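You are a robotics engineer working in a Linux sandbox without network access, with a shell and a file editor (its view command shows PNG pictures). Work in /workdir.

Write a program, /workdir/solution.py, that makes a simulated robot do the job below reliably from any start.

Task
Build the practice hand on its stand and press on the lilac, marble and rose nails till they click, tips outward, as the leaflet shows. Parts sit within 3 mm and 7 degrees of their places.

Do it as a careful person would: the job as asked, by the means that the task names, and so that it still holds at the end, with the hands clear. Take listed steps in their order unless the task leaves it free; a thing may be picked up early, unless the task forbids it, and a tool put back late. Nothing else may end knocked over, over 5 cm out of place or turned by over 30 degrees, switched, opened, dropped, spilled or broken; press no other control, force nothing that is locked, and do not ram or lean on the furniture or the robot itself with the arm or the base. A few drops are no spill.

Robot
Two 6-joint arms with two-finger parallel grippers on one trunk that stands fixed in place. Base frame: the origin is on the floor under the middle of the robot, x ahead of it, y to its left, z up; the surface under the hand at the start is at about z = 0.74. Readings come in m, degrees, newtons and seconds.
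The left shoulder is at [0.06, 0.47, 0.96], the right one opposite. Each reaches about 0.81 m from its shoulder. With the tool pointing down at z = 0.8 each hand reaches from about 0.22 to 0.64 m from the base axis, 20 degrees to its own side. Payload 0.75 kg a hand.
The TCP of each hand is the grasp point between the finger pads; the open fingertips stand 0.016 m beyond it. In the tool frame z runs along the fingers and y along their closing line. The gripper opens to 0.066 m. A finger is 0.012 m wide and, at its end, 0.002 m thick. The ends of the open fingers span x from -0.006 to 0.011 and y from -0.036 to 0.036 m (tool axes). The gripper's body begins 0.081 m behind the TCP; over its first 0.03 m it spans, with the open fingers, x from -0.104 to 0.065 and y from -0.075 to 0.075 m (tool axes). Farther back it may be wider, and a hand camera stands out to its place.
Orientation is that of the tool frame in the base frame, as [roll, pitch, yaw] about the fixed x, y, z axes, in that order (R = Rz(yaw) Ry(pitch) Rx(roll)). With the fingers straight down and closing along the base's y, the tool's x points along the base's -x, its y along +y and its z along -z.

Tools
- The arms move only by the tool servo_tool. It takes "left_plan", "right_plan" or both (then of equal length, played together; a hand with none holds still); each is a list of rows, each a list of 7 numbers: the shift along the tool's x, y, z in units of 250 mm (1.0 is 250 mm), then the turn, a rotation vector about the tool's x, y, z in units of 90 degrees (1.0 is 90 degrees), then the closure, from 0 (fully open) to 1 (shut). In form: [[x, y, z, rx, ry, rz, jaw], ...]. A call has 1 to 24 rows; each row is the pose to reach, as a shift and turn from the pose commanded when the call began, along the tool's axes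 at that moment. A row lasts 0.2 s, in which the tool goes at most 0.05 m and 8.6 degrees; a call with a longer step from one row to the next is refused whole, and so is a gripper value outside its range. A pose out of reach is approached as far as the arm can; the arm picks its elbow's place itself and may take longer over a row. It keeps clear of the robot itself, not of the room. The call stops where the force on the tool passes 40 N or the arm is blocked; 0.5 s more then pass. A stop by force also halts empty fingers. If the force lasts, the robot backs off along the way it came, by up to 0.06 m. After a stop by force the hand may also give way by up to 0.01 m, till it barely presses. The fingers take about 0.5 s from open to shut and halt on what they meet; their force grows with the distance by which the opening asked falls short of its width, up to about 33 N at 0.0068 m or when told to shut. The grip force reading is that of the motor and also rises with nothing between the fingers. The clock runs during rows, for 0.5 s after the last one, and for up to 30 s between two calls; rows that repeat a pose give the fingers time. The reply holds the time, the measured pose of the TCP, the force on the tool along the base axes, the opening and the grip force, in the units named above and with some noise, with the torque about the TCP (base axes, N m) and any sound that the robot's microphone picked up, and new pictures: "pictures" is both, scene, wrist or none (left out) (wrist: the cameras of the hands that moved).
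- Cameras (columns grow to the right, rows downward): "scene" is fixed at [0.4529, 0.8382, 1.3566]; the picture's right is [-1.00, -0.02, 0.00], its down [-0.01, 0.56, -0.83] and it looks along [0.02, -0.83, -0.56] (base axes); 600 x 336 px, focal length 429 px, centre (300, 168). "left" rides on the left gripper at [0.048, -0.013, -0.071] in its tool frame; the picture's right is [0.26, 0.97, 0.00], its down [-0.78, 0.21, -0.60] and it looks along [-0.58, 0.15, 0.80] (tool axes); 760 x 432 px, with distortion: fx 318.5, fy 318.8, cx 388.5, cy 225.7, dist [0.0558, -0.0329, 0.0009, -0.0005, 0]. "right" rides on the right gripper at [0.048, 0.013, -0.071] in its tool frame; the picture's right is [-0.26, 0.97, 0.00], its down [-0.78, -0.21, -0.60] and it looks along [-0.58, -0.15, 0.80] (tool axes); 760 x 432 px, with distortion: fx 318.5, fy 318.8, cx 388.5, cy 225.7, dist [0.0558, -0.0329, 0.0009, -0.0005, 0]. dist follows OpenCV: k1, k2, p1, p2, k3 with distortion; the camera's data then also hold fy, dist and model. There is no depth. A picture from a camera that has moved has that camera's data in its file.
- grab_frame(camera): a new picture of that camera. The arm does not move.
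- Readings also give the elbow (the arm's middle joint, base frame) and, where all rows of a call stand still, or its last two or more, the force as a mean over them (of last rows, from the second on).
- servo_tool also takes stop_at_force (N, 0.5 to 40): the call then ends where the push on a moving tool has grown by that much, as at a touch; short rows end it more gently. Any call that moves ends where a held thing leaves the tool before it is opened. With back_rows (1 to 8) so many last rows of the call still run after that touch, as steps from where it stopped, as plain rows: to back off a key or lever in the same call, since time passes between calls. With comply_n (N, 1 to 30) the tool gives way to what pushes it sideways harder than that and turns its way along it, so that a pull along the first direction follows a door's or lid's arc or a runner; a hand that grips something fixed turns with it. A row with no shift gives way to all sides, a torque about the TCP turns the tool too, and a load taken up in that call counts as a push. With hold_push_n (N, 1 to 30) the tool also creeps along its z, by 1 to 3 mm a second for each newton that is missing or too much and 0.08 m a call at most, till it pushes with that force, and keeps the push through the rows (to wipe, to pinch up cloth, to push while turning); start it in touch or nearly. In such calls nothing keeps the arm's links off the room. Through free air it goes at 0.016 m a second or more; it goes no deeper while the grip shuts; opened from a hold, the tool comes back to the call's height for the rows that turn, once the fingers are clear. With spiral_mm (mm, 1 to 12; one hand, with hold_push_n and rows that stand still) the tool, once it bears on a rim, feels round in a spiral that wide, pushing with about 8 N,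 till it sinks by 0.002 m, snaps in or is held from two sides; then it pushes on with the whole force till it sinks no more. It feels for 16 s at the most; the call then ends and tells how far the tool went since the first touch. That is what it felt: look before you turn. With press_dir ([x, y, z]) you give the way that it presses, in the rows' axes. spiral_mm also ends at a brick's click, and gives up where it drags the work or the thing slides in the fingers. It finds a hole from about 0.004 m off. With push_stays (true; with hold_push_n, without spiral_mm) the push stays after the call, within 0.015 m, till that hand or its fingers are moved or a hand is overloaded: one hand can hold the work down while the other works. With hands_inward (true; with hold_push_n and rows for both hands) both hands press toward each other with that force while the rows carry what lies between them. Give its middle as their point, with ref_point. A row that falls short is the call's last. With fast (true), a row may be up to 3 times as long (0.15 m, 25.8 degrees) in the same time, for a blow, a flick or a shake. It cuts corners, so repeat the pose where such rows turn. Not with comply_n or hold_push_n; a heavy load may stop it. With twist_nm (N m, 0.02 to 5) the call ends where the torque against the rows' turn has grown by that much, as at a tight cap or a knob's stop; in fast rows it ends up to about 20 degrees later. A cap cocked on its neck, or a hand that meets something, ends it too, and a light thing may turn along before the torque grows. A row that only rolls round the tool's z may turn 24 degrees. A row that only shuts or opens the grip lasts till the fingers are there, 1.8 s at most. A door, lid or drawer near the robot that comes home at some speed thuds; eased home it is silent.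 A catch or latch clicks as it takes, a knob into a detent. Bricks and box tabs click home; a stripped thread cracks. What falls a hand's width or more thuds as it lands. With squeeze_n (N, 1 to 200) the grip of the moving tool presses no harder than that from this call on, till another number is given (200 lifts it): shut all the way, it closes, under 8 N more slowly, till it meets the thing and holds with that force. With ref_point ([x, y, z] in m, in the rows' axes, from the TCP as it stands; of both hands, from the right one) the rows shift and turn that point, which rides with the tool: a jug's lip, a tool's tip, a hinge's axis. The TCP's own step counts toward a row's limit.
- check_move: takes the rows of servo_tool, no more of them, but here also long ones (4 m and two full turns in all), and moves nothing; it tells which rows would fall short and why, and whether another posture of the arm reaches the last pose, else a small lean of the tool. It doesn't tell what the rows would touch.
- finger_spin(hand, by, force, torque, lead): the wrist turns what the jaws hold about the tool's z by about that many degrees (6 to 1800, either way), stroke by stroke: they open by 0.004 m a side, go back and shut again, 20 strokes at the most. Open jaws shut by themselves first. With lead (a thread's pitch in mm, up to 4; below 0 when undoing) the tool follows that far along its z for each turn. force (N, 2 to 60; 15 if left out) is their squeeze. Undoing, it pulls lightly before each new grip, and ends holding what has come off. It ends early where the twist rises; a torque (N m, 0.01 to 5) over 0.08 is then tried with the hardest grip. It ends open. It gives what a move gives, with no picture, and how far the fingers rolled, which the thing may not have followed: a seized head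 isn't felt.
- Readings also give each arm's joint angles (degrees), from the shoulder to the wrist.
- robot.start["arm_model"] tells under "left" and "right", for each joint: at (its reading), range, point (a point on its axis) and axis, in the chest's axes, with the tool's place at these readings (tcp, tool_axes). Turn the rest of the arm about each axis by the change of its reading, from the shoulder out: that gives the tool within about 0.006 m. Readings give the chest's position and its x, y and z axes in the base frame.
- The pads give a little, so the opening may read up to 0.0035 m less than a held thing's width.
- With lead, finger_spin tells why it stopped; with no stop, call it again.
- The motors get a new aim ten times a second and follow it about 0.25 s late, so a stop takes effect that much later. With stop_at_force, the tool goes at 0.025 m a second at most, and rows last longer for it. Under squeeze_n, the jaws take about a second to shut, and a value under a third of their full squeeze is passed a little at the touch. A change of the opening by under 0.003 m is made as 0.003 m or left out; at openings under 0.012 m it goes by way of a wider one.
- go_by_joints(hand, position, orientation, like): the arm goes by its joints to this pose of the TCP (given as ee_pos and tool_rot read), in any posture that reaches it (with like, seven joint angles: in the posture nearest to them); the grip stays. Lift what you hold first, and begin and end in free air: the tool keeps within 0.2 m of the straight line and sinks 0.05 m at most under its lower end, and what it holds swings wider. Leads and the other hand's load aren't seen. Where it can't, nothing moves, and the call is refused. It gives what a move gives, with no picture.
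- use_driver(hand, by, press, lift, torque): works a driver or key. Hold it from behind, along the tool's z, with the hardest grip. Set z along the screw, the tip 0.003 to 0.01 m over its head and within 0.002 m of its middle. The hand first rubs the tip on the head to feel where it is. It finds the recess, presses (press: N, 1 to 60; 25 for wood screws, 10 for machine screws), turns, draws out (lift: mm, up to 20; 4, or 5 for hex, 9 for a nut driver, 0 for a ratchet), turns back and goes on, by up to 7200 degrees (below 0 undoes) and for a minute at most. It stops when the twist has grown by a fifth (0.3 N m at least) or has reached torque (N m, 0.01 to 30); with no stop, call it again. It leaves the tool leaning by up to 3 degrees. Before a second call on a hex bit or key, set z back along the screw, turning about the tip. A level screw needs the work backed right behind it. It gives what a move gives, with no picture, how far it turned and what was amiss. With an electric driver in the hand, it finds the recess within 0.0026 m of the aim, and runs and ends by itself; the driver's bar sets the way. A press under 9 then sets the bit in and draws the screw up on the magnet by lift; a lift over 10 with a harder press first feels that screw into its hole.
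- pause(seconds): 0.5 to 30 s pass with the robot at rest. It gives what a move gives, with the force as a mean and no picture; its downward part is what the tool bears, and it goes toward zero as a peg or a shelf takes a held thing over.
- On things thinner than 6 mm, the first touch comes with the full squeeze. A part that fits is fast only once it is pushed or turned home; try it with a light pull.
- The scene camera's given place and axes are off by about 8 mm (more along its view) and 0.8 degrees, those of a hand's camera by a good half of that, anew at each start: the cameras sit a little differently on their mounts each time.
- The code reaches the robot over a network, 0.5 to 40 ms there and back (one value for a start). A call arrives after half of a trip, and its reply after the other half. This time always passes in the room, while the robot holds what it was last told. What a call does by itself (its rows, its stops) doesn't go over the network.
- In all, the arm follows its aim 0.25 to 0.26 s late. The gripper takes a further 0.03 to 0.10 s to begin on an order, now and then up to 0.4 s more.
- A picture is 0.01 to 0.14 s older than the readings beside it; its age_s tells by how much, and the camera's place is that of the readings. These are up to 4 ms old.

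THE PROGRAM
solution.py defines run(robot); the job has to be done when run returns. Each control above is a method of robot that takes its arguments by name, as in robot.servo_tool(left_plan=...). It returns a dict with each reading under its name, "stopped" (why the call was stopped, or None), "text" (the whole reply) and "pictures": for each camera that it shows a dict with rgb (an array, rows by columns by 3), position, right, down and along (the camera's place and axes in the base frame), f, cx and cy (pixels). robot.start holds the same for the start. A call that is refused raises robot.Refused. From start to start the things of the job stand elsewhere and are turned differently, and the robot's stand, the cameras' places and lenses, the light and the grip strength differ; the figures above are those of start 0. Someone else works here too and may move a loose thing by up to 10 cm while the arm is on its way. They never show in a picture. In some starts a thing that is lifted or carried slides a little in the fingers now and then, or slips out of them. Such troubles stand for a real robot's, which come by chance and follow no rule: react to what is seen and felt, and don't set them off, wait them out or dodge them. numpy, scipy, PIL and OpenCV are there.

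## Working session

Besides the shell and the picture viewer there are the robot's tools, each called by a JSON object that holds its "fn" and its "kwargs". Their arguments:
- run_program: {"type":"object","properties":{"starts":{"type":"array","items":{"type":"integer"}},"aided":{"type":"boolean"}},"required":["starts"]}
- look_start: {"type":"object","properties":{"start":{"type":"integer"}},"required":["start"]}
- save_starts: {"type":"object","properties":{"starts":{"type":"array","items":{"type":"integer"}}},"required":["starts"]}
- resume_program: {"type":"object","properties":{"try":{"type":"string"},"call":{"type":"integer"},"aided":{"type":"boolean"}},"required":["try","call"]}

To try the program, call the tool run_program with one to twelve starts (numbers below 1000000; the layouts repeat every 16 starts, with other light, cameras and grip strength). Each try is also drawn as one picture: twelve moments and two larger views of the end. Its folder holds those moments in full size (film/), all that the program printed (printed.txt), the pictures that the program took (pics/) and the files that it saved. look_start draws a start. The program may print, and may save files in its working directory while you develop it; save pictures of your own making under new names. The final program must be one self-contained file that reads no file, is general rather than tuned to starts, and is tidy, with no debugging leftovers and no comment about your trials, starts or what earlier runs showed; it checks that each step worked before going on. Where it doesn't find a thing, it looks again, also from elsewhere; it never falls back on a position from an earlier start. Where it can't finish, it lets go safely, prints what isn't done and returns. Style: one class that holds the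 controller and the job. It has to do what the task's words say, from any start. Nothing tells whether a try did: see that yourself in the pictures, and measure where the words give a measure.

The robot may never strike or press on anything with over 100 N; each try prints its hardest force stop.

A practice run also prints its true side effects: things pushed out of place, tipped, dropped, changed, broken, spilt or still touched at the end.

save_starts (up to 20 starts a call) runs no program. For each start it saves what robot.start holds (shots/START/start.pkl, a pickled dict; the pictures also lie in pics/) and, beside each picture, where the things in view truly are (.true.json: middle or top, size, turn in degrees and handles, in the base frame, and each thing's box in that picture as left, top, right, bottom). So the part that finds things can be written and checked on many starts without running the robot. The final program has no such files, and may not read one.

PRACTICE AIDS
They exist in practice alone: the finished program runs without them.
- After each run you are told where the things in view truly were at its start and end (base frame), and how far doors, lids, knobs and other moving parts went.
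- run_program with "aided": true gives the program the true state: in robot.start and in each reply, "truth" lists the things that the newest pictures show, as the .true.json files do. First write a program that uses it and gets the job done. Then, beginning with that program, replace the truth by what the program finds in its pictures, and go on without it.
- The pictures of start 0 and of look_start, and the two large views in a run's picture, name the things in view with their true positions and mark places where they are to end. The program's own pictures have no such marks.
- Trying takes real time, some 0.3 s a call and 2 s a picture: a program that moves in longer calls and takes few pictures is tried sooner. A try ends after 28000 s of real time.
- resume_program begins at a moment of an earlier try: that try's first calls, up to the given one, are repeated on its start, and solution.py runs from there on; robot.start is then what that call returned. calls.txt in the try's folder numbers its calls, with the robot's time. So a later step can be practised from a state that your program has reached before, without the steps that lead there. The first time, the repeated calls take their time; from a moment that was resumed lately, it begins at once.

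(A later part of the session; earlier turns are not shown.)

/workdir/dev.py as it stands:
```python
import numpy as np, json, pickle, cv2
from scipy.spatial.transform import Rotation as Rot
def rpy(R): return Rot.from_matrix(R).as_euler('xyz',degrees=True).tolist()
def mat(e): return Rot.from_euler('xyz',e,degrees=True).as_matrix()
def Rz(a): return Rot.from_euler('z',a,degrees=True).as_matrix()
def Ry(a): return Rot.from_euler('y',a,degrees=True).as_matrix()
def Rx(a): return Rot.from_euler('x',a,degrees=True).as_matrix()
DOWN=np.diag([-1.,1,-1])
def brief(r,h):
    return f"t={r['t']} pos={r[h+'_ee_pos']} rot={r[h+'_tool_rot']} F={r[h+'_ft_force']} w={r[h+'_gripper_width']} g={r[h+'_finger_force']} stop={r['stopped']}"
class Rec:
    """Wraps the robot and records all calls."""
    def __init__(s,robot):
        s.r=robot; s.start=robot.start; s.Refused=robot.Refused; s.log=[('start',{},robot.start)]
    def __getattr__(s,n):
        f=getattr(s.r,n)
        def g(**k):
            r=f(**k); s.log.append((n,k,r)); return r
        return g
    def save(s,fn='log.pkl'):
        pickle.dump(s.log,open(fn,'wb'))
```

```bash
cd /workdir && python3 -c "import matplotlib; print(matplotlib.__version__)"; which gcc cc; pip list 2>/dev/null | head -30; head -4 runs/004_start3/printed.txt; sed -n '5,36p;69,100p' runs/004_start3/printed.txt
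```

```text
t=1.2 pos=[0.3979, 0.0605, 0.8571] rot=[179.5, -0.5, 179.9] F=[1.0, -0.1, 2.6] w=0.0661 g=0.1 stop=None
t=2.2 pos=[0.3981, 0.0606, 0.8561] rot=[179.5, -0.5, 179.8] F=[-0.4, 0.0, 3.1] w=0.0661 g=0.0 stop=None
t=3.2 pos=[0.398, 0.0608, 0.8558] rot=[179.5, -0.5, 179.9] F=[0.2, -0.1, 2.1] w=0.0661 g=0.1 stop=None
t=4.2 pos=[0.398, 0.0609, 0.8556] rot=[179.4, -0.5, 179.9] F=[-0.6, -0.2, 2.2] w=0.0661 g=0.0 stop=None
0 1 [0.3975, 0.0614, 0.8548] [179.4, -0.6, 179.9] [2.3, -3.9, 3.1] [50.4, 42.3, 0.0, 64.6, 0.1, 73.9, 50.2]
0 1 [0.3954, 0.0624, 0.8512] [179.1, -0.8, 179.8] [4.7, -4.9, 2.4] [50.5, 42.3, 0.0, 65.3, 0.1, 73.6, 50.2]
0 1 [0.3939, 0.0622, 0.85] [179.0, -0.9, 179.7] [4.8, -4.6, 1.5] [50.7, 42.3, 0.0, 65.5, 0.1, 73.5, 50.3]
0 1 [0.3905, 0.0635, 0.8458] [178.7, -1.2, 179.7] [5.2, -6.5, 0.9] [50.9, 42.3, 0.0, 66.4, 0.1, 73.1, 50.5]
0 1 [0.3889, 0.0641, 0.8435] [178.5, -1.3, 179.7] [5.4, -7.4, 0.0] [51.0, 42.3, 0.0, 66.9, 0.1, 72.9, 50.6]
0 1 [0.3867, 0.0637, 0.8427] [178.4, -1.4, 179.7] [7.0, -6.9, -0.7] [51.2, 42.3, 0.0, 67.0, 0.1, 72.8, 50.8]
0 1 [0.385, 0.0649, 0.8397] [178.1, -1.6, 179.7] [7.8, -9.7, -1.0] [51.3, 42.3, 0.0, 67.7, 0.1, 72.4, 50.9]
0 1 [0.3825, 0.0648, 0.8379] [178.0, -1.7, 179.7] [7.1, -9.5, -0.8] [51.5, 42.3, 0.0, 68.1, 0.1, 72.2, 51.1]
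0 -1 [0.3822, 0.0647, 0.8379] [178.0, -1.7, 179.7] [0.7, -1.9, -1.9] [51.5, 42.3, 0.0, 68.2, 0.1, 72.2, 51.1]
0 -1 [0.3823, 0.0646, 0.8381] [178.0, -1.7, 179.7] [-2.1, 2.2, -2.4] [51.5, 42.2, 0.0, 68.2, 0.1, 72.2, 51.1]
0 -1 [0.3841, 0.0645, 0.8394] [178.2, -1.5, 179.8] [-3.4, 3.6, -3.8] [51.3, 42.2, 0.0, 67.9, 0.1, 72.3, 51.1]
0 -1 [0.3871, 0.0644, 0.8422] [178.4, -1.4, 179.8] [-4.3, 5.1, -2.6] [51.1, 42.2, 0.0, 67.3, 0.1, 72.6, 50.8]
0 -1 [0.3892, 0.0637, 0.8446] [178.6, -1.2, 179.8] [-6.3, 6.7, -1.5] [51.0, 42.2, 0.0, 66.8, 0.1, 72.8, 50.7]
0 -1 [0.3917, 0.0632, 0.8478] [178.8, -1.0, 179.8] [-5.9, 6.5, -1.5] [50.8, 42.2, 0.0, 66.2, 0.1, 73.1, 50.5]
0 -1 [0.3943, 0.0629, 0.8501] [179.1, -0.8, 179.8] [-7.9, 8.1, -0.6] [50.6, 42.2, 0.0, 65.7, 0.1, 73.3, 50.4]
0 -1 [0.3958, 0.0626, 0.8517] [179.2, -0.7, 179.8] [-8.2, 9.0, -1.5] [50.5, 42.2, 0.0, 65.3, 0.1, 73.5, 50.2]
0 -1 [0.3979, 0.0623, 0.8528] [179.3, -0.6, 179.8] [-8.0, 9.3, -0.6] [50.3, 42.4, 0.0, 64.8, 0.1, 73.7, 50.1]
0 -1 [0.4003, 0.0627, 0.8522] [179.3, -0.6, 179.8] [-7.5, 10.0, -0.7] [50.1, 42.8, 0.0, 64.3, 0.1, 74.0, 49.9]
0 -1 [0.4023, 0.062, 0.8527] [179.3, -0.7, 179.8] [-8.1, 9.4, -0.1] [50.0, 43.1, 0.0, 63.5, 0.1, 74.4, 49.8]
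0 -1 [0.4046, 0.0625, 0.8523] [179.3, -0.7, 179.8] [-9.2, 9.7, -0.1] [49.8, 43.4, 0.0, 63.0, 0.1, 74.6, 49.5]
0 -1 [0.4067, 0.0622, 0.8527] [179.3, -0.7, 179.8] [-8.4, 9.9, -0.5] [49.6, 43.7, 0.0, 62.4, 0.1, 74.9, 49.4]
0 -1 [0.4088, 0.0619, 0.8525] [179.3, -0.6, 179.8] [-9.1, 9.5, -0.4] [49.5, 44.1, 0.0, 61.7, 0.1, 75.1, 49.2]
0 -1 [0.4099, 0.0621, 0.852] [179.3, -0.7, 179.8] [-8.1, 10.4, -0.6] [49.4, 44.3, 0.0, 61.5, 0.1, 75.2, 49.1]
0 -1 [0.4128, 0.0624, 0.8525] [179.3, -0.7, 179.8] [-9.1, 9.1, -0.5] [49.1, 44.6, 0.0, 60.7, 0.1, 75.6, 48.9]
0 1 [0.413, 0.0623, 0.8517] [179.3, -0.7, 179.8] [-2.8, 3.8, -0.6] [49.1, 44.8, 0.0, 60.6, 0.1, 75.6, 48.9]
0 1 [0.412, 0.0628, 0.8505] [179.1, -0.8, 179.8] [4.0, -4.5, 2.2] [49.1, 44.8, 0.0, 60.9, 0.1, 75.6, 48.9]
0 1 [0.4092, 0.0622, 0.8484] [178.9, -1.0, 179.7] [5.1, -4.8, 0.6] [49.4, 44.8, 0.0, 61.3, 0.1, 75.4, 49.0]
0 1 [0.4069, 0.0632, 0.8452] [178.7, -1.2, 179.7] [6.2, -7.2, 0.8] [49.5, 44.8, 0.0, 61.9, 0.1, 75.1, 49.2]
0 1 [0.4045, 0.064, 0.8427] [178.4, -1.4, 179.7] [7.0, -7.7, 0.1] [49.7, 44.8, 0.0, 62.5, 0.1, 74.9, 49.3]
0 1 [0.4021, 0.0638, 0.8408] [178.2, -1.6, 179.7] [7.1, -8.5, -0.2] [49.9, 44.7, 0.0, 62.9, 0.1, 74.8, 49.5]
0 1 [0.3998, 0.0647, 0.8375] [178.0, -1.8, 179.8] [8.3, -9.8, -1.3] [50.0, 44.7, 0.0, 63.5, 0.1, 74.4, 49.7]
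0 1 [0.3979, 0.065, 0.8348] [177.8, -1.9, 179.8] [9.7, -10.0, -1.1] [50.2, 44.7, 0.0, 64.1, 0.1, 74.1, 49.8]
2 1 [0.396, 0.0629, 0.8346] [177.9, -1.8, 179.9] [7.8, -9.6, -2.1] [50.4, 44.8, 0.0, 64.0, 0.1, 74.0, 50.2]
2 1 [0.3955, 0.0638, 0.8321] [177.8, -1.9, 179.9] [9.0, -10.6, -1.2] [50.4, 44.8, 0.0, 64.5, 0.1, 73.5, 50.2]
2 1 [0.3959, 0.0633, 0.832] [178.0, -1.7, 179.9] [7.2, -9.9, -2.0] [50.4, 44.8, 0.0, 64.6, 0.1, 73.3, 50.2]
2 1 [0.3961, 0.0637, 0.8307] [178.1, -1.7, 179.9] [6.2, -9.1, -0.2] [50.4, 44.8, 0.0, 64.9, 0.1, 72.9, 50.2]
2 1 [0.3963, 0.0635, 0.8305] [178.2, -1.6, 179.9] [7.3, -9.5, 0.2] [50.4, 44.8, 0.0, 64.9, 0.1, 72.8, 50.2]
2 1 [0.3966, 0.0629, 0.8302] [178.3, -1.4, 179.9] [5.9, -7.3, -0.9] [50.4, 44.7, 0.0, 65.0, 0.1, 72.5, 50.2]
2 1 [0.3969, 0.0627, 0.8295] [178.5, -1.3, 179.9] [5.9, -7.9, -0.4] [50.4, 44.7, 0.0, 65.1, 0.1, 72.1, 50.2]
2 1 [0.3971, 0.0625, 0.8294] [178.6, -1.2, 179.9] [5.1, -5.6, -0.8] [50.4, 44.7, 0.0, 65.2, 0.1, 72.0, 50.2]
2 -1 [0.3969, 0.0629, 0.8288] [178.5, -1.3, 179.9] [3.1, -3.9, -0.4] [50.4, 44.7, 0.0, 65.3, 0.1, 72.0, 50.2]
2 -1 [0.3969, 0.0629, 0.8289] [178.5, -1.3, 179.9] [2.4, -1.9, -3.4] [50.4, 44.7, 0.0, 65.3, 0.1, 72.0, 50.2]
2 -1 [0.3964, 0.0634, 0.8291] [178.3, -1.4, 179.9] [1.1, -1.3, -3.2] [50.4, 44.7, 0.0, 65.3, 0.1, 72.2, 50.2]
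2 -1 [0.3956, 0.0642, 0.8293] [178.1, -1.6, 179.9] [-0.6, 0.1, -3.3] [50.4, 44.7, 0.0, 65.3, 0.1, 72.5, 50.2]
2 -1 [0.3953, 0.0646, 0.8296] [178.0, -1.7, 179.9] [-0.5, 0.2, -2.8] [50.4, 44.7, 0.0, 65.3, 0.1, 72.7, 50.2]
2 -1 [0.3949, 0.0652, 0.8299] [177.8, -1.8, 179.9] [0.6, -1.1, -3.6] [50.4, 44.6, 0.0, 65.3, 0.1, 72.9, 50.2]
2 -1 [0.3942, 0.0662, 0.8302] [177.6, -2.0, 179.9] [-1.9, 1.3, -4.0] [50.4, 44.6, 0.0, 65.2, 0.1, 73.3, 50.2]
2 -1 [0.3942, 0.0663, 0.8311] [177.5, -2.1, 179.9] [-1.6, 1.9, -4.9] [50.4, 44.6, 0.0, 65.1, 0.1, 73.5, 50.2]
2 -1 [0.3944, 0.0659, 0.8326] [177.5, -2.1, 179.9] [-1.6, 1.9, -3.2] [50.4, 44.6, 0.0, 64.9, 0.1, 73.8, 50.2]
2 -1 [0.3943, 0.066, 0.834] [177.4, -2.2, 179.9] [-1.1, 1.7, -5.0] [50.4, 44.5, 0.0, 64.6, 0.1, 74.2, 50.2]
2 -1 [0.3943, 0.0661, 0.8355] [177.4, -2.2, 179.9] [0.6, 0.6, -4.3] [50.4, 44.4, 0.0, 64.6, 0.1, 74.4, 50.2]
2 -1 [0.3941, 0.0663, 0.8381] [177.4, -2.2, 179.9] [-1.0, 1.1, -4.7] [50.4, 44.2, 0.0, 64.5, 0.1, 74.8, 50.2]
2 -1 [0.3939, 0.0665, 0.8402] [177.4, -2.2, 179.9] [-0.1, 1.6, -4.5] [50.4, 44.0, 0.0, 64.4, 0.1, 75.0, 50.2]
2 -1 [0.3941, 0.0663, 0.8424] [177.4, -2.2, 179.9] [-0.2, 1.2, -4.6] [50.4, 43.9, 0.0, 64.2, 0.1, 75.3, 50.2]
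2 -1 [0.3945, 0.0661, 0.844] [177.4, -2.2, 179.9] [-0.1, 0.8, -5.0] [50.4, 43.8, 0.0, 64.0, 0.1, 75.6, 50.2]
2 -1 [0.395, 0.0656, 0.8459] [177.5, -2.2, 179.9] [-0.9, 1.1, -4.2] [50.4, 43.8, 0.0, 63.7, 0.1, 75.9, 50.2]
2 1 [0.3951, 0.0654, 0.8463] [177.5, -2.1, 179.9] [3.2, -4.3, -2.5] [50.4, 43.8, 0.0, 63.6, 0.1, 75.9, 50.2]
2 1 [0.3951, 0.0652, 0.8467] [177.5, -2.1, 179.9] [3.8, -5.4, -1.9] [50.4, 43.7, 0.0, 63.6, 0.1, 75.9, 50.2]
2 1 [0.3959, 0.0646, 0.8467] [177.8, -1.8, 179.9] [4.8, -5.7, -0.5] [50.4, 43.7, 0.0, 63.6, 0.1, 75.5, 50.2]
2 1 [0.3965, 0.0634, 0.8465] [178.1, -1.6, 179.9] [7.5, -9.3, -0.1] [50.4, 43.7, 0.0, 63.7, 0.1, 75.2, 50.2]
2 1 [0.3966, 0.0633, 0.8462] [178.1, -1.6, 179.9] [7.0, -8.7, -0.8] [50.4, 43.7, 0.0, 63.8, 0.1, 75.0, 50.2]
2 1 [0.3967, 0.0633, 0.8455] [178.3, -1.5, 179.9] [8.1, -7.6, -0.1] [50.4, 43.7, 0.0, 64.0, 0.1, 74.6, 50.2]
2 1 [0.397, 0.0629, 0.8453] [178.4, -1.4, 179.9] [6.0, -8.4, -0.1] [50.4, 43.7, 0.0, 64.1, 0.1, 74.4, 50.2]
2 1 [0.3974, 0.0624, 0.8448] [178.6, -1.2, 179.9] [5.0, -6.1, 0.5] [50.4, 43.6, 0.0, 64.1, 0.1, 74.2, 50.2]Traceback (most recent call last):
  File "<string>", line 1, in <module>
    import matplotlib; print(matplotlib.__version__)
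    ^^^^^^^^^^^^^^^^^
ModuleNotFoundError: No module named 'matplotlib'
which: no gcc in (/usr/local/sbin:/usr/local/bin:/usr/sbin:/usr/bin:/sbin:/bin)
which: no cc in (/usr/local/sbin:/usr/local/bin:/usr/sbin:/usr/bin:/sbin:/bin)
```

```bash
cd /workdir && cat >> dev.py <<'EOF'
def plot(fn,panels,W=500,H=260,cols=3):
    ims=[]
    C=[(200,0,0),(0,0,220),(0,150,0),(150,0,150),(0,150,150),(0,0,0)]
    for title,series in panels:
        im=np.full((H,W,3),255,np.uint8)
        xs=np.concatenate([s[0] for s in series]);ys=np.concatenate([s[1] for s in series])
        x0,x1,y0,y1=xs.min(),xs.max()+1e-9,ys.min(),ys.max()+1e-9
        f=lambda x,y:np.stack([45+(np.asarray(x)-x0)/(x1-x0)*(W-55),H-20-(np.asarray(y)-y0)/(y1-y0)*(H-40)],1).astype(np.int32)
        if y0<0<y1: cv2.polylines(im,[f([x0,x1],[0,0])],False,(200,200,200))
        for k,s in enumerate(series):
            p=f(s[0],s[1])
            if len(s)<3: cv2.polylines(im,[p],False,C[k%6],1,cv2.LINE_AA)
            for q in p: cv2.circle(im,tuple(int(v) for v in q),1 if len(s)<3 else 2,C[k%6],-1)
        T=lambda t,p:cv2.putText(im,t,p,0,0.38,(0,0,0),1,cv2.LINE_AA)
        T(title,(60,12));T(f'{y1:.3g}',(0,24));T(f'{y0:.3g}',(0,H-20));T(f'{x0:.4g}',(40,H-5));T(f'{x1:.4g}',(W-50,H-5))
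        ims.append(im)
    while len(ims)%cols: ims.append(np.full((H,W,3),255,np.uint8))
    cv2.imwrite(fn,np.vstack([np.hstack(ims[i:i+cols]) for i in range(0,len(ims),cols)]))
class Kin:
    J=[0,1,3,4,5,6]
    def __init__(s,start,h):
        m=start['arm_model'][h]; c=np.array([0,0,0.96])
        s.at=np.radians(np.array(m['at'])[s.J]); s.pt=np.array(m['point'])[s.J]+c
        s.ax=np.array(m['axis'])[s.J]; s.ax/=np.linalg.norm(s.ax,axis=1)[:,None]
        s.p=np.array(m['tcp'])+c; s.R=Rot.from_matrix(np.array(m['tool_axes']).T).as_matrix()
    def fk(s,q):
        R=np.eye(3);t=np.zeros(3);A=[];P=[]
        for i in range(6):
            A.append(R@s.ax[i]);P.append(R@s.pt[i]+t)
            Ri=Rot.from_rotvec(s.ax[i]*(q[i]-s.at[i])).as_matrix()
            t=R@(s.pt[i]-Ri@s.pt[i])+t; R=R@Ri
        p=R@s.p+t;A=np.array(A)
        return p,R@s.R,np.vstack([np.cross(A,p-np.array(P)).T,A.T])
    def ik(s,p,R,q):
        q=q.copy()
        for i in range(30):
            p0,R0,J=s.fk(q); e=np.r_[p-p0,Rot.from_matrix(R@R0.T).as_rotvec()]
            if np.abs(e).max()<1e-7: break
            q+=np.linalg.solve(J.T@J+1e-6*np.eye(6),J.T@e)
        return q
EOF
cat > an1.py <<'EOF'
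from dev import *
L=pickle.load(open('runs/004_start3/log.pkl','rb'))
K=Kin(L[0][2],'left')
p=np.array([0.40,0.06,0.86]);R=DOWN.copy()
QC=[];QM=[];QR=[];TAU=[]
for n,k,r in L[1:]:
    if n=='check_move': continue
    if n=='servo_tool':
        row=np.array(k['left_plan'][-1]); p=p+R@row[:3]*.25; R=R@Rot.from_rotvec(row[3:6]*np.pi/2).as_matrix()
    qr=np.radians(np.array(r['left_joint angles'])[K.J])
    QC.append(K.ik(p,R,qr));QM.append(K.ik(np.array(r['left_ee_pos']),mat(r['left_tool_rot']),qr));QR.append(qr)
    TAU.append(K.fk(qr)[2].T@np.r_[r['left_ft_force'],r['left_torque']])
QC,QM,QR=[np.degrees(np.array(a)) for a in (QC,QM,QR)];TAU=np.array(TAU)
print((QM-QR).mean(0),(QM-QR).std(0))
n=np.arange(len(QC))
P=[(f'j{i} cmd, meas',[(n,QC[:,i]),(n,QM[:,i])]) for i in range(6)]
P+=[(f'j{i} tau vs cmd-meas',[(QC[:,i]-QM[:,i],TAU[:,i],0)]) for i in range(6)]
for i in range(6): print(i,np.polyfit(np.radians(QC[:,i]-QM[:,i]),TAU[:,i],1))
plot('v/a.png',P)
EOF
python3 an1.py
```

```text
[-0.00163466  0.00599834 -0.01268793 -0.01672771  0.01153584 -0.00475866] [0.03300291 0.0429953  0.06498347 0.03542574 0.05824503 0.04250261]
0 [-5.24037956e+01  1.91649841e-02]
1 [18.33267391  0.89993173]
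2 [-252.33069233   -1.61357854]
3 [3.09798779 0.00589   ]
4 [202.97519868  -0.24714957]
5 [-1.62205649  0.00456031]
```

View /workdir/v/a.png

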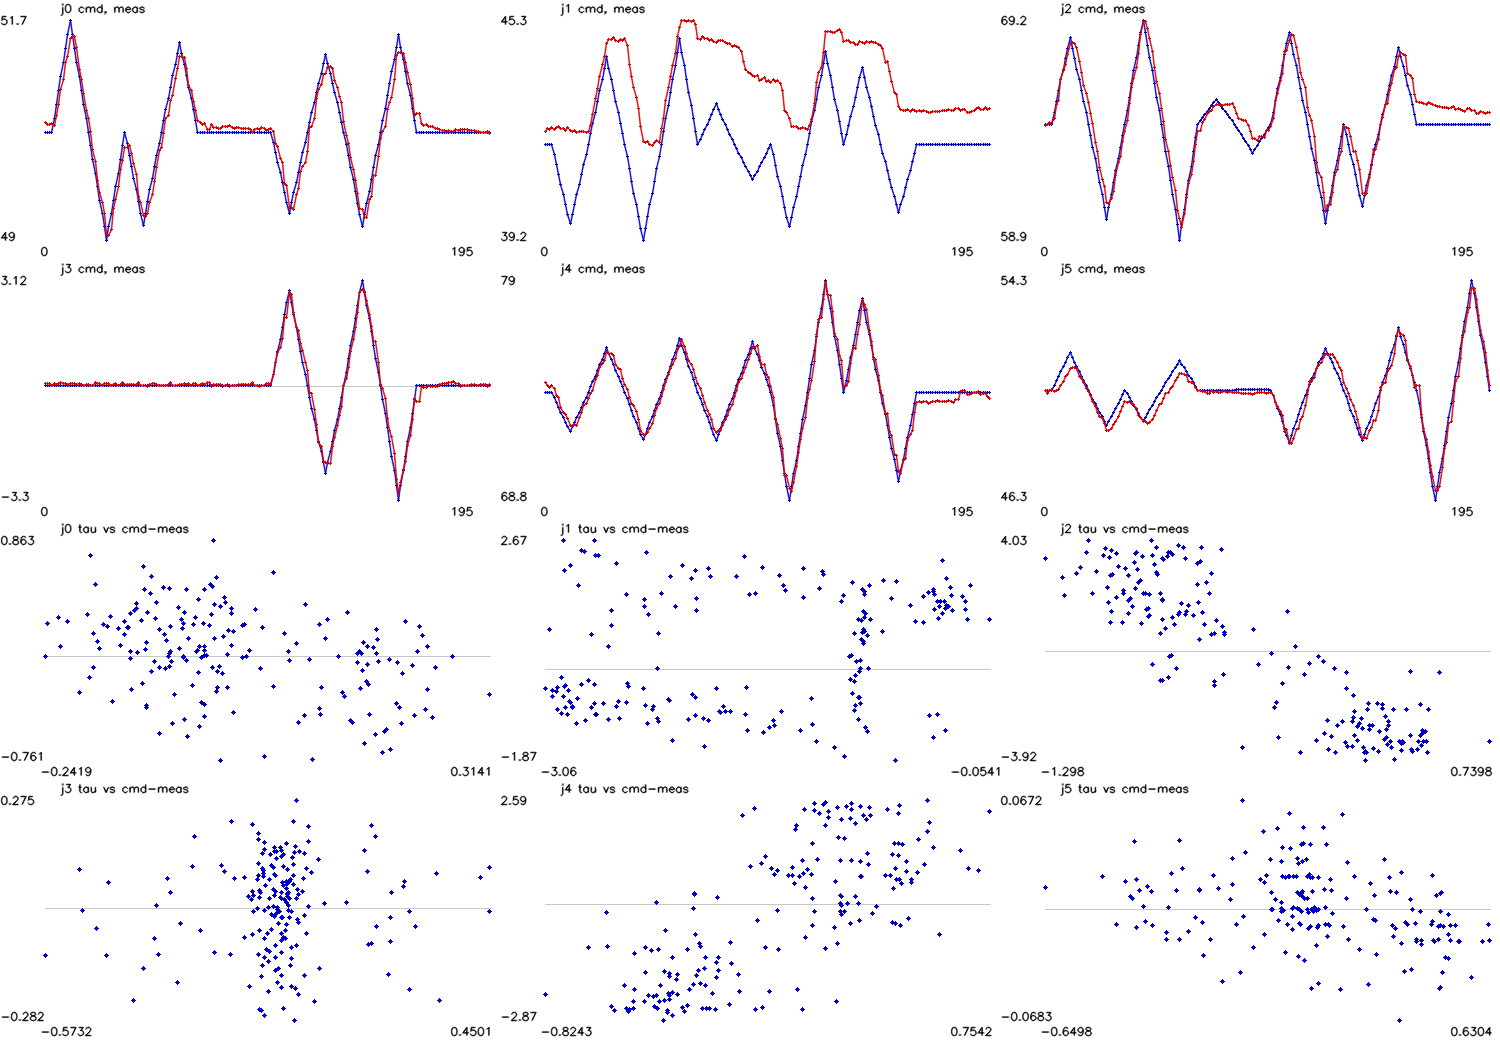

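```bash
cd /workdir && python3 -c "
import cv2,numpy as np,pickle
ims=[cv2.resize(cv2.imread(f'shots/{i}/pics/000_{c}.png')[::-1,::-1],None,fx=.5,fy=.5,interpolation=cv2.INTER_AREA) for i in range(16) for c in ['left','right']]
cv2.imwrite('v/a.png',np.vstack([np.hstack(ims[j:j+4]) for j in range(0,32,4)]))
for i in range(16):
    d=pickle.load(open(f'shots/{i}/start.pkl','rb'))
    o=[]
    for c in ['left','right']:
        p=d['pictures'][c]; g=cv2.cvtColor(p['rgb'],cv2.COLOR_RGB2GRAY).astype(np.float32)
        gx=np.hypot(cv2.Sobel(g,5,1,0),cv2.Sobel(g,5,0,1))/8
        o.append((p['f'],p['cx'],p['cy'],list(p['dist'][:2].tolist()),round(float(np.percentile(gx,99.8))),round(float(np.median(np.abs(g-cv2.GaussianBlur(g,(0,0),1.5)))),2)))
    print(i,o)
"
```

```text
0 [(318.5, 388.5, 225.7, [0.0558, -0.0329], 53, 1.09), (318.5, 388.5, 225.7, [0.0558, -0.0329], 61, 1.55)]
1 [(318.5, 388.5, 225.7, [0.0558, -0.0329], 53, 1.61), (318.5, 388.5, 225.7, [0.0558, -0.0329], 59, 0.59)]
2 [(318.5, 388.5, 225.7, [0.0558, -0.0329], 66, 1.23), (318.5, 388.5, 225.7, [0.0558, -0.0329], 71, 0.98)]
3 [(318.5, 388.5, 225.7, [0.0558, -0.0329], 71, 1.68), (318.5, 388.5, 225.7, [0.0558, -0.0329], 54, 0.66)]
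4 [(318.5, 388.5, 225.7, [0.0558, -0.0329], 70, 1.21), (318.5, 388.5, 225.7, [0.0558, -0.0329], 57, 0.86)]
5 [(318.5, 388.5, 225.7, [0.0558, -0.0329], 44, 1.78), (318.5, 388.5, 225.7, [0.0558, -0.0329], 75, 0.96)]
6 [(318.5, 388.5, 225.7, [0.0558, -0.0329], 74, 0.96), (318.5, 388.5, 225.7, [0.0558, -0.0329], 64, 1.43)]
7 [(318.5, 388.5, 225.7, [0.0558, -0.0329], 70, 1.0), (318.5, 388.5, 225.7, [0.0558, -0.0329], 66, 0.8)]
8 [(318.5, 388.5, 225.7, [0.0558, -0.0329], 76, 0.71), (318.5, 388.5, 225.7, [0.0558, -0.0329], 73, 0.73)]
9 [(318.5, 388.5, 225.7, [0.0558, -0.0329], 60, 0.8), (318.5, 388.5, 225.7, [0.0558, -0.0329], 77, 0.6)]
10 [(318.5, 388.5, 225.7, [0.0558, -0.0329], 55, 1.14), (318.5, 388.5, 225.7, [0.0558, -0.0329], 44, 1.14)]
11 [(318.5, 388.5, 225.7, [0.0558, -0.0329], 67, 1.89), (318.5, 388.5, 225.7, [0.0558, -0.0329], 59, 1.03)]
12 [(318.5, 388.5, 225.7, [0.0558, -0.0329], 64, 0.9), (318.5, 388.5, 225.7, [0.0558, -0.0329], 50, 0.97)]
13 [(318.5, 388.5, 225.7, [0.0558, -0.0329], 81, 1.03), (318.5, 388.5, 225.7, [0.0558, -0.0329], 59, 0.99)]
14 [(318.5, 388.5, 225.7, [0.0558, -0.0329], 48, 0.64), (318.5, 388.5, 225.7, [0.0558, -0.0329], 51, 0.85)]
15 [(318.5, 388.5, 225.7, [0.0558, -0.0329], 65, 1.2), (318.5, 388.5, 225.7, [0.0558, -0.0329], 66, 0.98)]
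```

View /workdir/v/a.png

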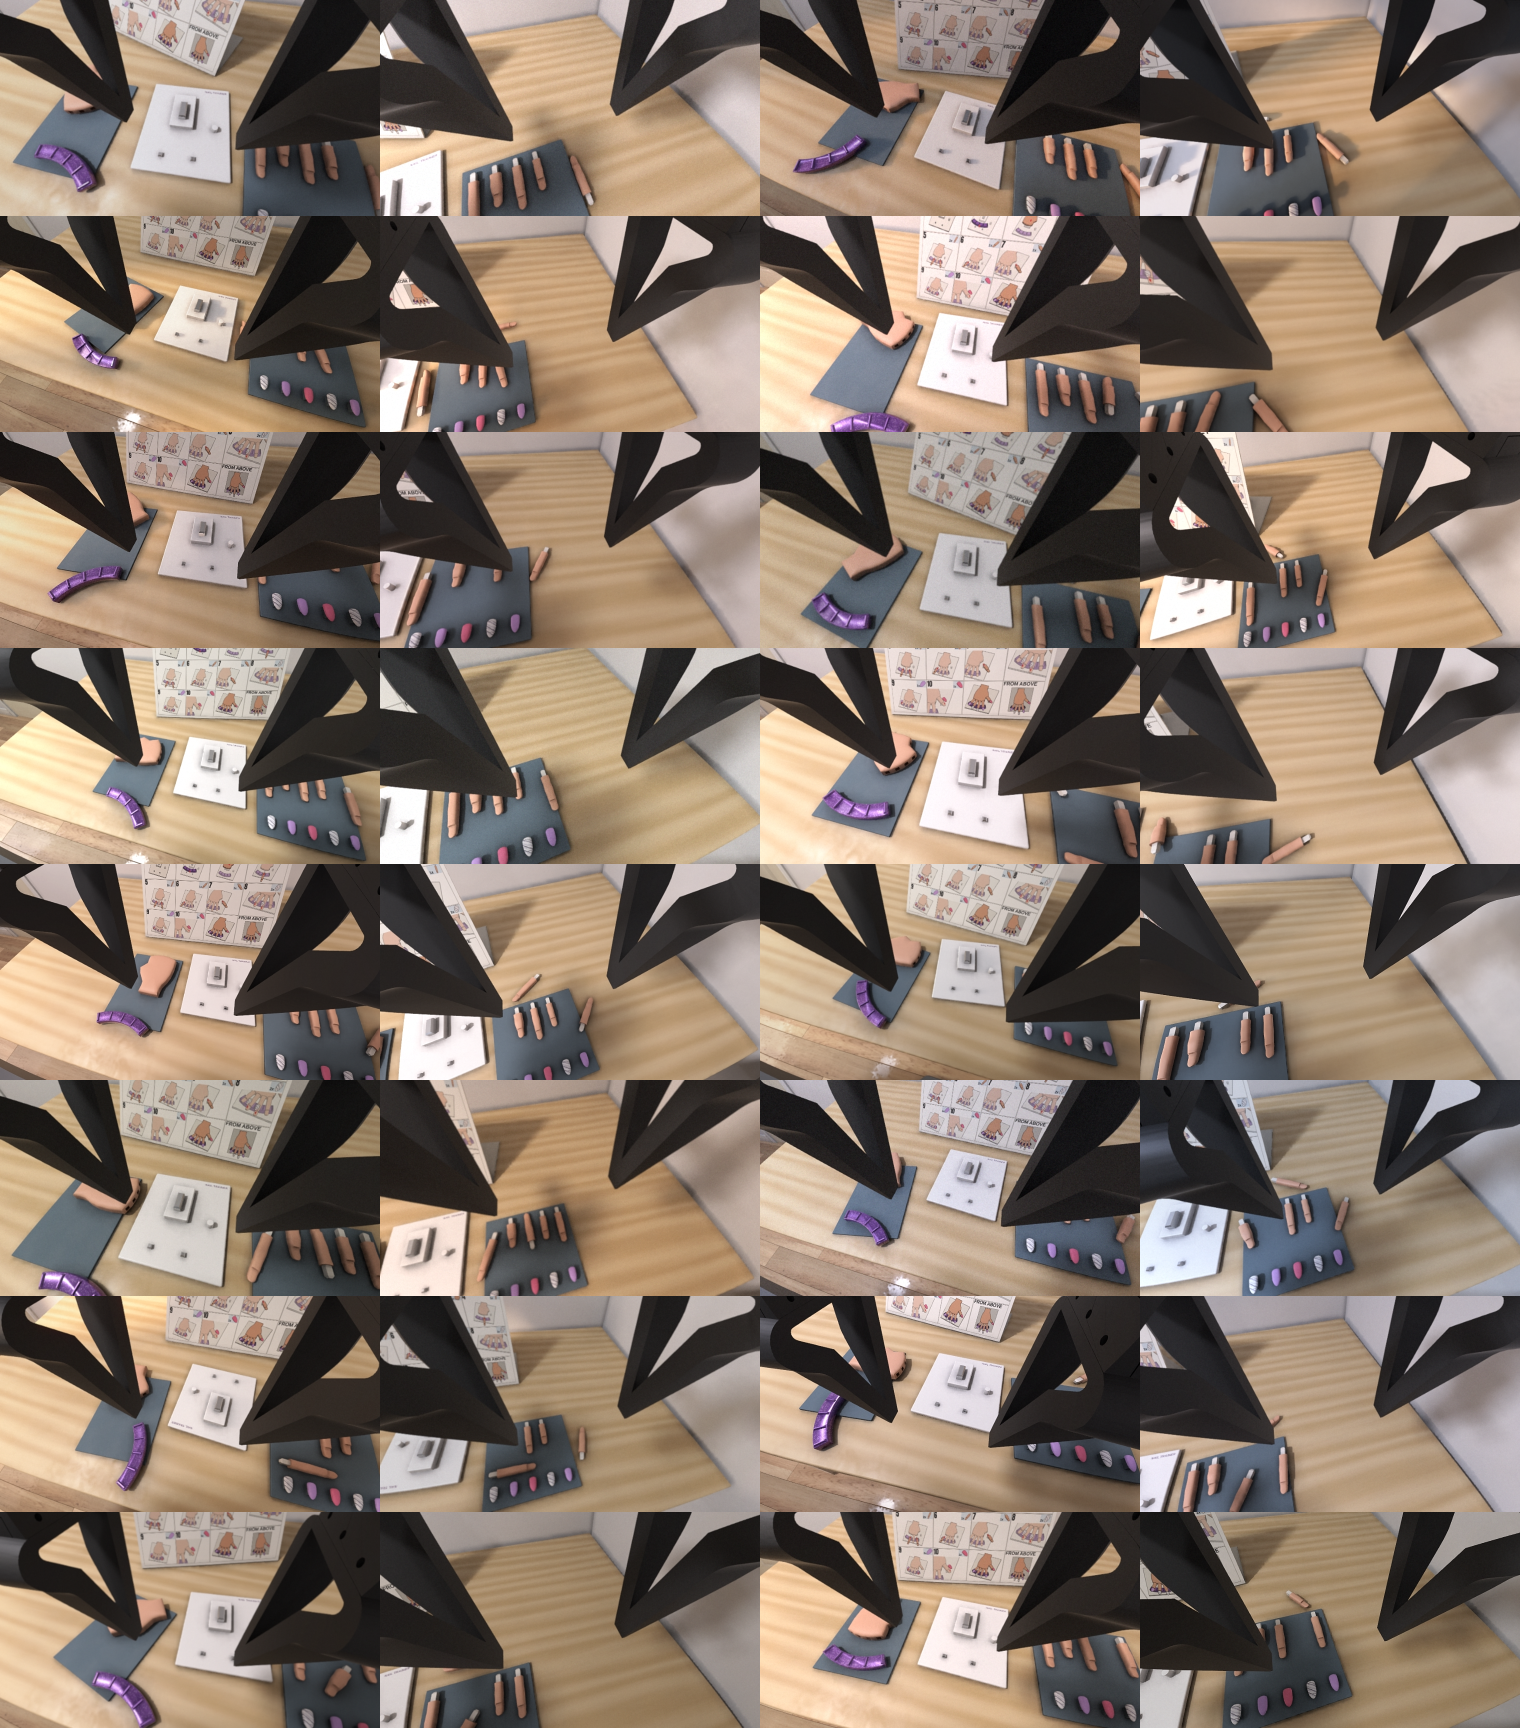

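```bash
cd /workdir && python3 -c "
from dev import *
np.set_printoptions(precision=4,suppress=True)
for i in range(0,16,3):
    d=pickle.load(open(f'shots/{i}/start.pkl','rb'))
    for c in ['left','right']:
        p=d['pictures'][c];R=mat(d[c+'_tool_rot'])
        print(i,c,R.T@(p['position']-d[c+'_ee_pos']),R.T@p['right'],R.T@p['along'])
"
cat > solution.py <<'EOF'
import sys; sys.path.insert(0,'/workdir')
from dev import *
def run(robot):
    rb=Rec(robot)
    def go(h,p,R,pic=True):
        try: r=rb.go_by_joints(hand=h,position=list(map(float,p)),orientation=rpy(R))
        except robot.Refused as e:
            print('refused',p,rpy(R),e); return
        r=rb.servo_tool(**{h+'_plan':[[0]*7]*2},pictures='wrist' if pic else 'none')
        print(len(rb.log)-1,brief(r,h),list(r['pictures']))
    def look(h,target,dist,yaw,pitch=0,roll=0):
        R=Rz(yaw)@Ry(-pitch)@Rx(roll)@DOWN
        d=np.array([-0.42,0.1 if h=='left' else -0.1,0.9]);d/=np.linalg.norm(d)
        cam=np.array(target)-R@d*dist
        go(h,cam-R@np.array([0.048,-0.013 if h=='left' else 0.013,-0.071]),R)
    go('right',[0.35,-0.35,1.0],DOWN,False)
    go('left',[0.40,0.06,0.90],DOWN)
    for j in (0.2,0.4,0.6,0.8,1.0):
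        r=rb.servo_tool(left_plan=[[0]*6+[j]]*4,right_plan=[[0]*6+[j]]*4,pictures='wrist'); print(len(rb.log)-1,brief(r,'left'))
    r=rb.servo_tool(left_plan=[[0]*7]*4,right_plan=[[0]*7]*4)
    S=[0.479,0.081,0.75]
    for a in ((0.26,0,-20),(0.2,0,0),(0.2,-45,0),(0.2,-90,0),(0.22,-130,-10),(0.2,45,-10),(0.2,-50,25),(0.2,0,25),(0.18,-90,25),(0.2,-30,-20),(0.3,-30,0)):
        look('left',S,*a)
    P=[0.482,0.302,0.76]
    for a in ((0.22,0,-25),(0.17,0,0),(0.17,-60,0),(0.17,60,0),(0.15,0,30),(0.15,-70,30),(0.15,70,25),(0.2,-100,-20)):
        look('left',P,*a)
    P=[0.37,0.303,0.76]
    for a in ((0.18,0,-25),(0.15,0,0),(0.15,-60,0),(0.15,60,0),(0.13,0,30),(0.13,-80,25),(0.16,-120,-10)):
        look('left',P,*a)
    go('left',[0.35,0.3,1.0],DOWN,False)
    P=[0.487,-0.15,0.755]
    for a in ((0.3,0,-20),(0.18,0,-25),(0.15,0,0),(0.15,60,0),(0.15,90,15),(0.17,130,-10),(0.15,-40,0),(0.2,60,-20)):
        look('right',P,*a)
    P=[0.372,-0.17,0.76]
    for a in ((0.13,0,-25),(0.12,0,0),(0.12,60,0),(0.11,90,20),(0.12,-50,0),(0.11,0,30),(0.13,140,0),(0.25,0,-10)):
        look('right',P,*a)
    rb.save()
EOF
```

```text
0 left [ 0.0479 -0.0124 -0.0707] [ 0.2574  0.9663 -0.0025] [-0.5756  0.1554  0.8029]
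0 right [ 0.0484  0.0132 -0.0705] [-0.2563  0.9666 -0.0024] [-0.5759 -0.1507  0.8035]
3 left [ 0.0479 -0.0123 -0.0707] [ 0.2556  0.9667 -0.0001] [-0.5767  0.1526  0.8026]
3 right [ 0.0483  0.0131 -0.0703] [-0.257   0.9664  0.0003] [-0.5762 -0.1534  0.8027]
6 left [ 0.0479 -0.0128 -0.071 ] [ 0.256   0.9666 -0.0002] [-0.5768  0.1529  0.8024]
6 right [ 0.0486  0.0125 -0.0709] [-0.2561  0.9667 -0.0004] [-0.5769 -0.1525  0.8024]
9 left [ 0.0482 -0.0121 -0.0706] [0.2563 0.9666 0.001 ] [-0.5764  0.152   0.8028]
9 right [ 0.0485  0.0132 -0.071 ] [-0.2571  0.9664  0.0001] [-0.5765 -0.1534  0.8026]
12 left [ 0.0483 -0.0124 -0.0707] [ 0.2557  0.9668 -0.0005] [-0.5773  0.1531  0.802 ]
12 right [ 0.0486  0.0125 -0.0707] [-0.257   0.9664 -0.0007] [-0.5766 -0.1527  0.8025]
15 left [ 0.0485 -0.0126 -0.071 ] [0.2573 0.9664 0.0014] [-0.5761  0.1522  0.8031]
15 right [ 0.0483  0.0123 -0.0709] [-0.2557  0.9667  0.0012] [-0.5763 -0.1534  0.8028]
```

{"fn": "run_program", "kwargs": {"starts": [15], "aided": true}}

```text
start 15: the program ran to its end; ended at 127 s after 92 calls; force stops 0; side effects: none; picture: runs/005_start15/film.png
truly, at the start (base frame, m): hand stand middle [0.479, 0.081, 0.759], turned -93.0 degrees; purple cradle bar middle [0.37, 0.303, 0.756], turned -90.0 degrees; practice palm middle [0.482, 0.302, 0.758], turned -90.0 degrees; long practice finger middle [0.482, -0.09, 0.754], turned -90.0 degrees; practice thumb middle [0.496, -0.13, 0.755], turned -90.0 degrees; medium practice finger middle [0.487, -0.17, 0.754], turned -90.0 degrees; short practice finger middle [0.588, -0.223, 0.748], turned -57.0 degrees; medium practice finger middle [0.487, -0.25, 0.754], turned -90.0 degrees; marble nail middle [0.372, -0.09, 0.76], turned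 -90.0 degrees; lilac nail middle [0.372, -0.13, 0.76], turned -90.0 degrees; rose nail middle [0.372, -0.17, 0.76], turned -90.0 degrees; marble nail middle [0.372, -0.21, 0.76], turned -90.0 degrees; lilac nail middle [0.372, -0.25, 0.76], turned -90.0 degrees; finger board middle [0.445, -0.17, 0.749], turned -90.0 degrees; palm board middle [0.448, 0.303, 0.743], turned -90.0 degrees; leaflet middle [0.752, 0.121, 0.873], turned -82.0 degrees
truly, at the end (base frame, m): hand stand middle [0.479, 0.081, 0.759], turned -93.0 degrees; purple cradle bar middle [0.37, 0.303, 0.756], turned -90.0 degrees; practice palm middle [0.482, 0.302, 0.758], turned -90.0 degrees; long practice finger middle [0.481, -0.091, 0.754], turned -90.0 degrees; practice thumb middle [0.495, -0.131, 0.755], turned -90.0 degrees; medium practice finger middle [0.486, -0.171, 0.754], turned -90.0 degrees; short practice finger middle [0.588, -0.223, 0.748], turned -57.0 degrees; medium practice finger middle [0.486, -0.251, 0.754], turned -90.0 degrees; marble nail middle [0.37, -0.091, 0.76], turned -90.0 degrees; lilac nail middle [0.37, -0.131, 0.76], turned -90.0 degrees; rose nail middle [0.369, -0.174, 0.76], turned -78.0 degrees; marble nail middle [0.371, -0.238, 0.748], turned 89.0 degrees; lilac nail middle [0.37, -0.251, 0.76], turned -90.0 degrees; finger board middle [0.443, -0.171, 0.749], turned -90.0 degrees; palm board middle [0.448, 0.303, 0.743], turned -90.0 degrees
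one ['left']
52 t=73.2 pos=[0.3609, 0.2923, 0.8208] rot=[179.4, 0.0, -120.1] F=[-5.8, 4.7, 1.0] w=0.066 g=0.1 stop=None ['left']
54 t=76.5 pos=[0.3393, 0.3059, 0.788] rot=[178.7, 29.2, 179.7] F=[5.0, -4.0, -4.2] w=0.066 g=0.1 stop=None ['left']
56 t=79.2 pos=[0.3611, 0.3299, 0.7969] rot=[-179.6, 24.5, 100.2] F=[-6.0, -0.1, 1.6] w=0.066 g=0.0 stop=None ['left']
58 t=83.2 pos=[0.3653, 0.3145, 0.8252] rot=[-178.4, -10.2, 59.8] F=[-1.6, 1.6, -4.5] w=0.066 g=0.1 stop=None ['left']
60 t=86.2 pos=[0.348, 0.3007, 0.9849] rot=[178.5, -2.0, 179.6] F=[0.6, 0.0, -5.4] w=0.066 g=0.1 stop=None []
refused [ 0.48171896 -0.13294585  0.96921211] [180.0, -19.99999999999999, 180.0] it found no way there; nothing moved
refused [ 0.50044407 -0.14496751  0.84946093] [180.0, -24.999999999999996, 180.0] it found no way there; nothing moved
62 t=88.9 pos=[0.469, -0.1524, 0.8136] rot=[-179.3, -1.0, -180.0] F=[-7.2, -6.1, 1.7] w=0.066 g=0.1 stop=None ['right']
64 t=91.3 pos=[0.4735, -0.1629, 0.8084] rot=[179.6, -1.3, -119.9] F=[3.6, 2.3, 0.7] w=0.066 g=0.1 stop=None ['right']
66 t=93.6 pos=[0.4776, -0.1845, 0.7896] rot=[177.5, 13.6, -90.4] F=[8.3, 4.6, -3.1] w=0.066 g=0.1 stop=None ['right']
68 t=95.8 pos=[0.4871, -0.1615, 0.8335] rot=[179.1, -9.9, -50.2] F=[-8.9, -7.7, 1.4] w=0.066 g=0.1 stop=None ['right']
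70 t=99.6 pos=[0.4741, -0.1401, 0.8132] rot=[-179.3, 0.1, 140.2] F=[-2.2, -0.2, 1.5] w=0.066 g=0.1 stop=None ['right']
72 t=102.5 pos=[0.4815, -0.1448, 0.8635] rot=[179.6, -20.7, -120.0] F=[-3.1, -1.6, 1.1] w=0.066 g=0.1 stop=None ['right']
74 t=105.4 pos=[0.3798, -0.1747, 0.7842] rot=[-177.9, -26.9, 179.5] F=[9.5, 5.9, -5.1] w=0.066 g=0.1 stop=None ['right']
76 t=107.7 pos=[0.3645, -0.1763, 0.7788] rot=[-178.4, -2.0, 179.8] F=[6.7, 5.6, -4.2] w=0.066 g=0.1 stop=None ['right']
78 t=110.1 pos=[0.3651, -0.1773, 0.7791] rot=[179.4, -2.3, -120.2] F=[2.9, 3.4, -4.0] w=0.066 g=0.1 stop=None ['right']
80 t=112.6 pos=[0.3672, -0.182, 0.77] rot=[178.0, 18.6, -90.5] F=[4.7, 3.8, -4.6] w=0.066 g=0.0 stop=None ['right']
82 t=116.5 pos=[0.3667, -0.1723, 0.7933] rot=[-179.4, 0.1, 130.2] F=[-4.8, -5.4, 2.1] w=0.066 g=0.0 stop=None ['right']
84 t=119.3 pos=[0.356, -0.179, 0.769] rot=[-177.6, 28.7, -179.2] F=[4.1, 4.9, -4.8] w=0.066 g=0.1 stop=None ['right']
86 t=123.5 pos=[0.3737, -0.1768, 0.8022] rot=[179.2, 0.3, -40.0] F=[-3.3, -3.3, 1.2] w=0.066 g=0.0 stop=None ['right']
88 t=127.0 pos=[0.3402, -0.1623, 0.9023] rot=[-177.9, -11.9, 179.9] F=[-0.9, -0.3, -4.6] w=0.066 g=0.0 stop=None ['right']
```

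```bash
cd /workdir && cat > sheet.py <<'EOF'
import sys,pickle,cv2,numpy as np
# usage: sheet.py log scale cols idx...  (pictures of log entries, turned 180)
L=pickle.load(open(sys.argv[1],'rb')); sc=float(sys.argv[2]); n=int(sys.argv[3])
idx=[]
for a in sys.argv[4:]:
    if '-' in a: x,y=a.split('-'); idx+=range(int(x),min(len(L),int(y)+1))
    else: idx.append(int(a))
ims=[]
for i in idx:
    for c,p in L[i][2].get('pictures',{}).items():
        if c=='scene': continue
        im=cv2.resize(np.ascontiguousarray(p['rgb'][::-1,::-1,::-1]),None,fx=sc,fy=sc,interpolation=cv2.INTER_AREA if sc<1 else cv2.INTER_CUBIC)
        cv2.putText(im,f'{i}{c[0]}',(3,14),0,0.5,(0,255,255),1,cv2.LINE_AA); ims.append(im)
while len(ims)%n: ims.append(np.zeros_like(ims[0]))
cv2.imwrite('v/a.png',np.vstack([np.hstack(ims[i:i+n]) for i in range(0,len(ims),n)]))
EOF
python3 sheet.py runs/005_start15/log.pkl 0.42 5 4-88; grep refused runs/005_start15/printed.txt | cut -c1-120
```

```text
refused [0.47719934 0.06795307 0.92456581] [180.0, -19.99999999999999, 180.0] it found no way there; nothing moved
refused [0.47844368 0.07319661 0.86509636] [-179.99999999999997, -19.99999999999999, 150.0] it found no way there; nothi
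refused [ 0.48171896 -0.13294585  0.96921211] [180.0, -19.99999999999999, 180.0] it found no way there; nothing moved
refused [ 0.50044407 -0.14496751  0.84946093] [180.0, -24.999999999999996, 180.0] it found no way there; nothing moved
```

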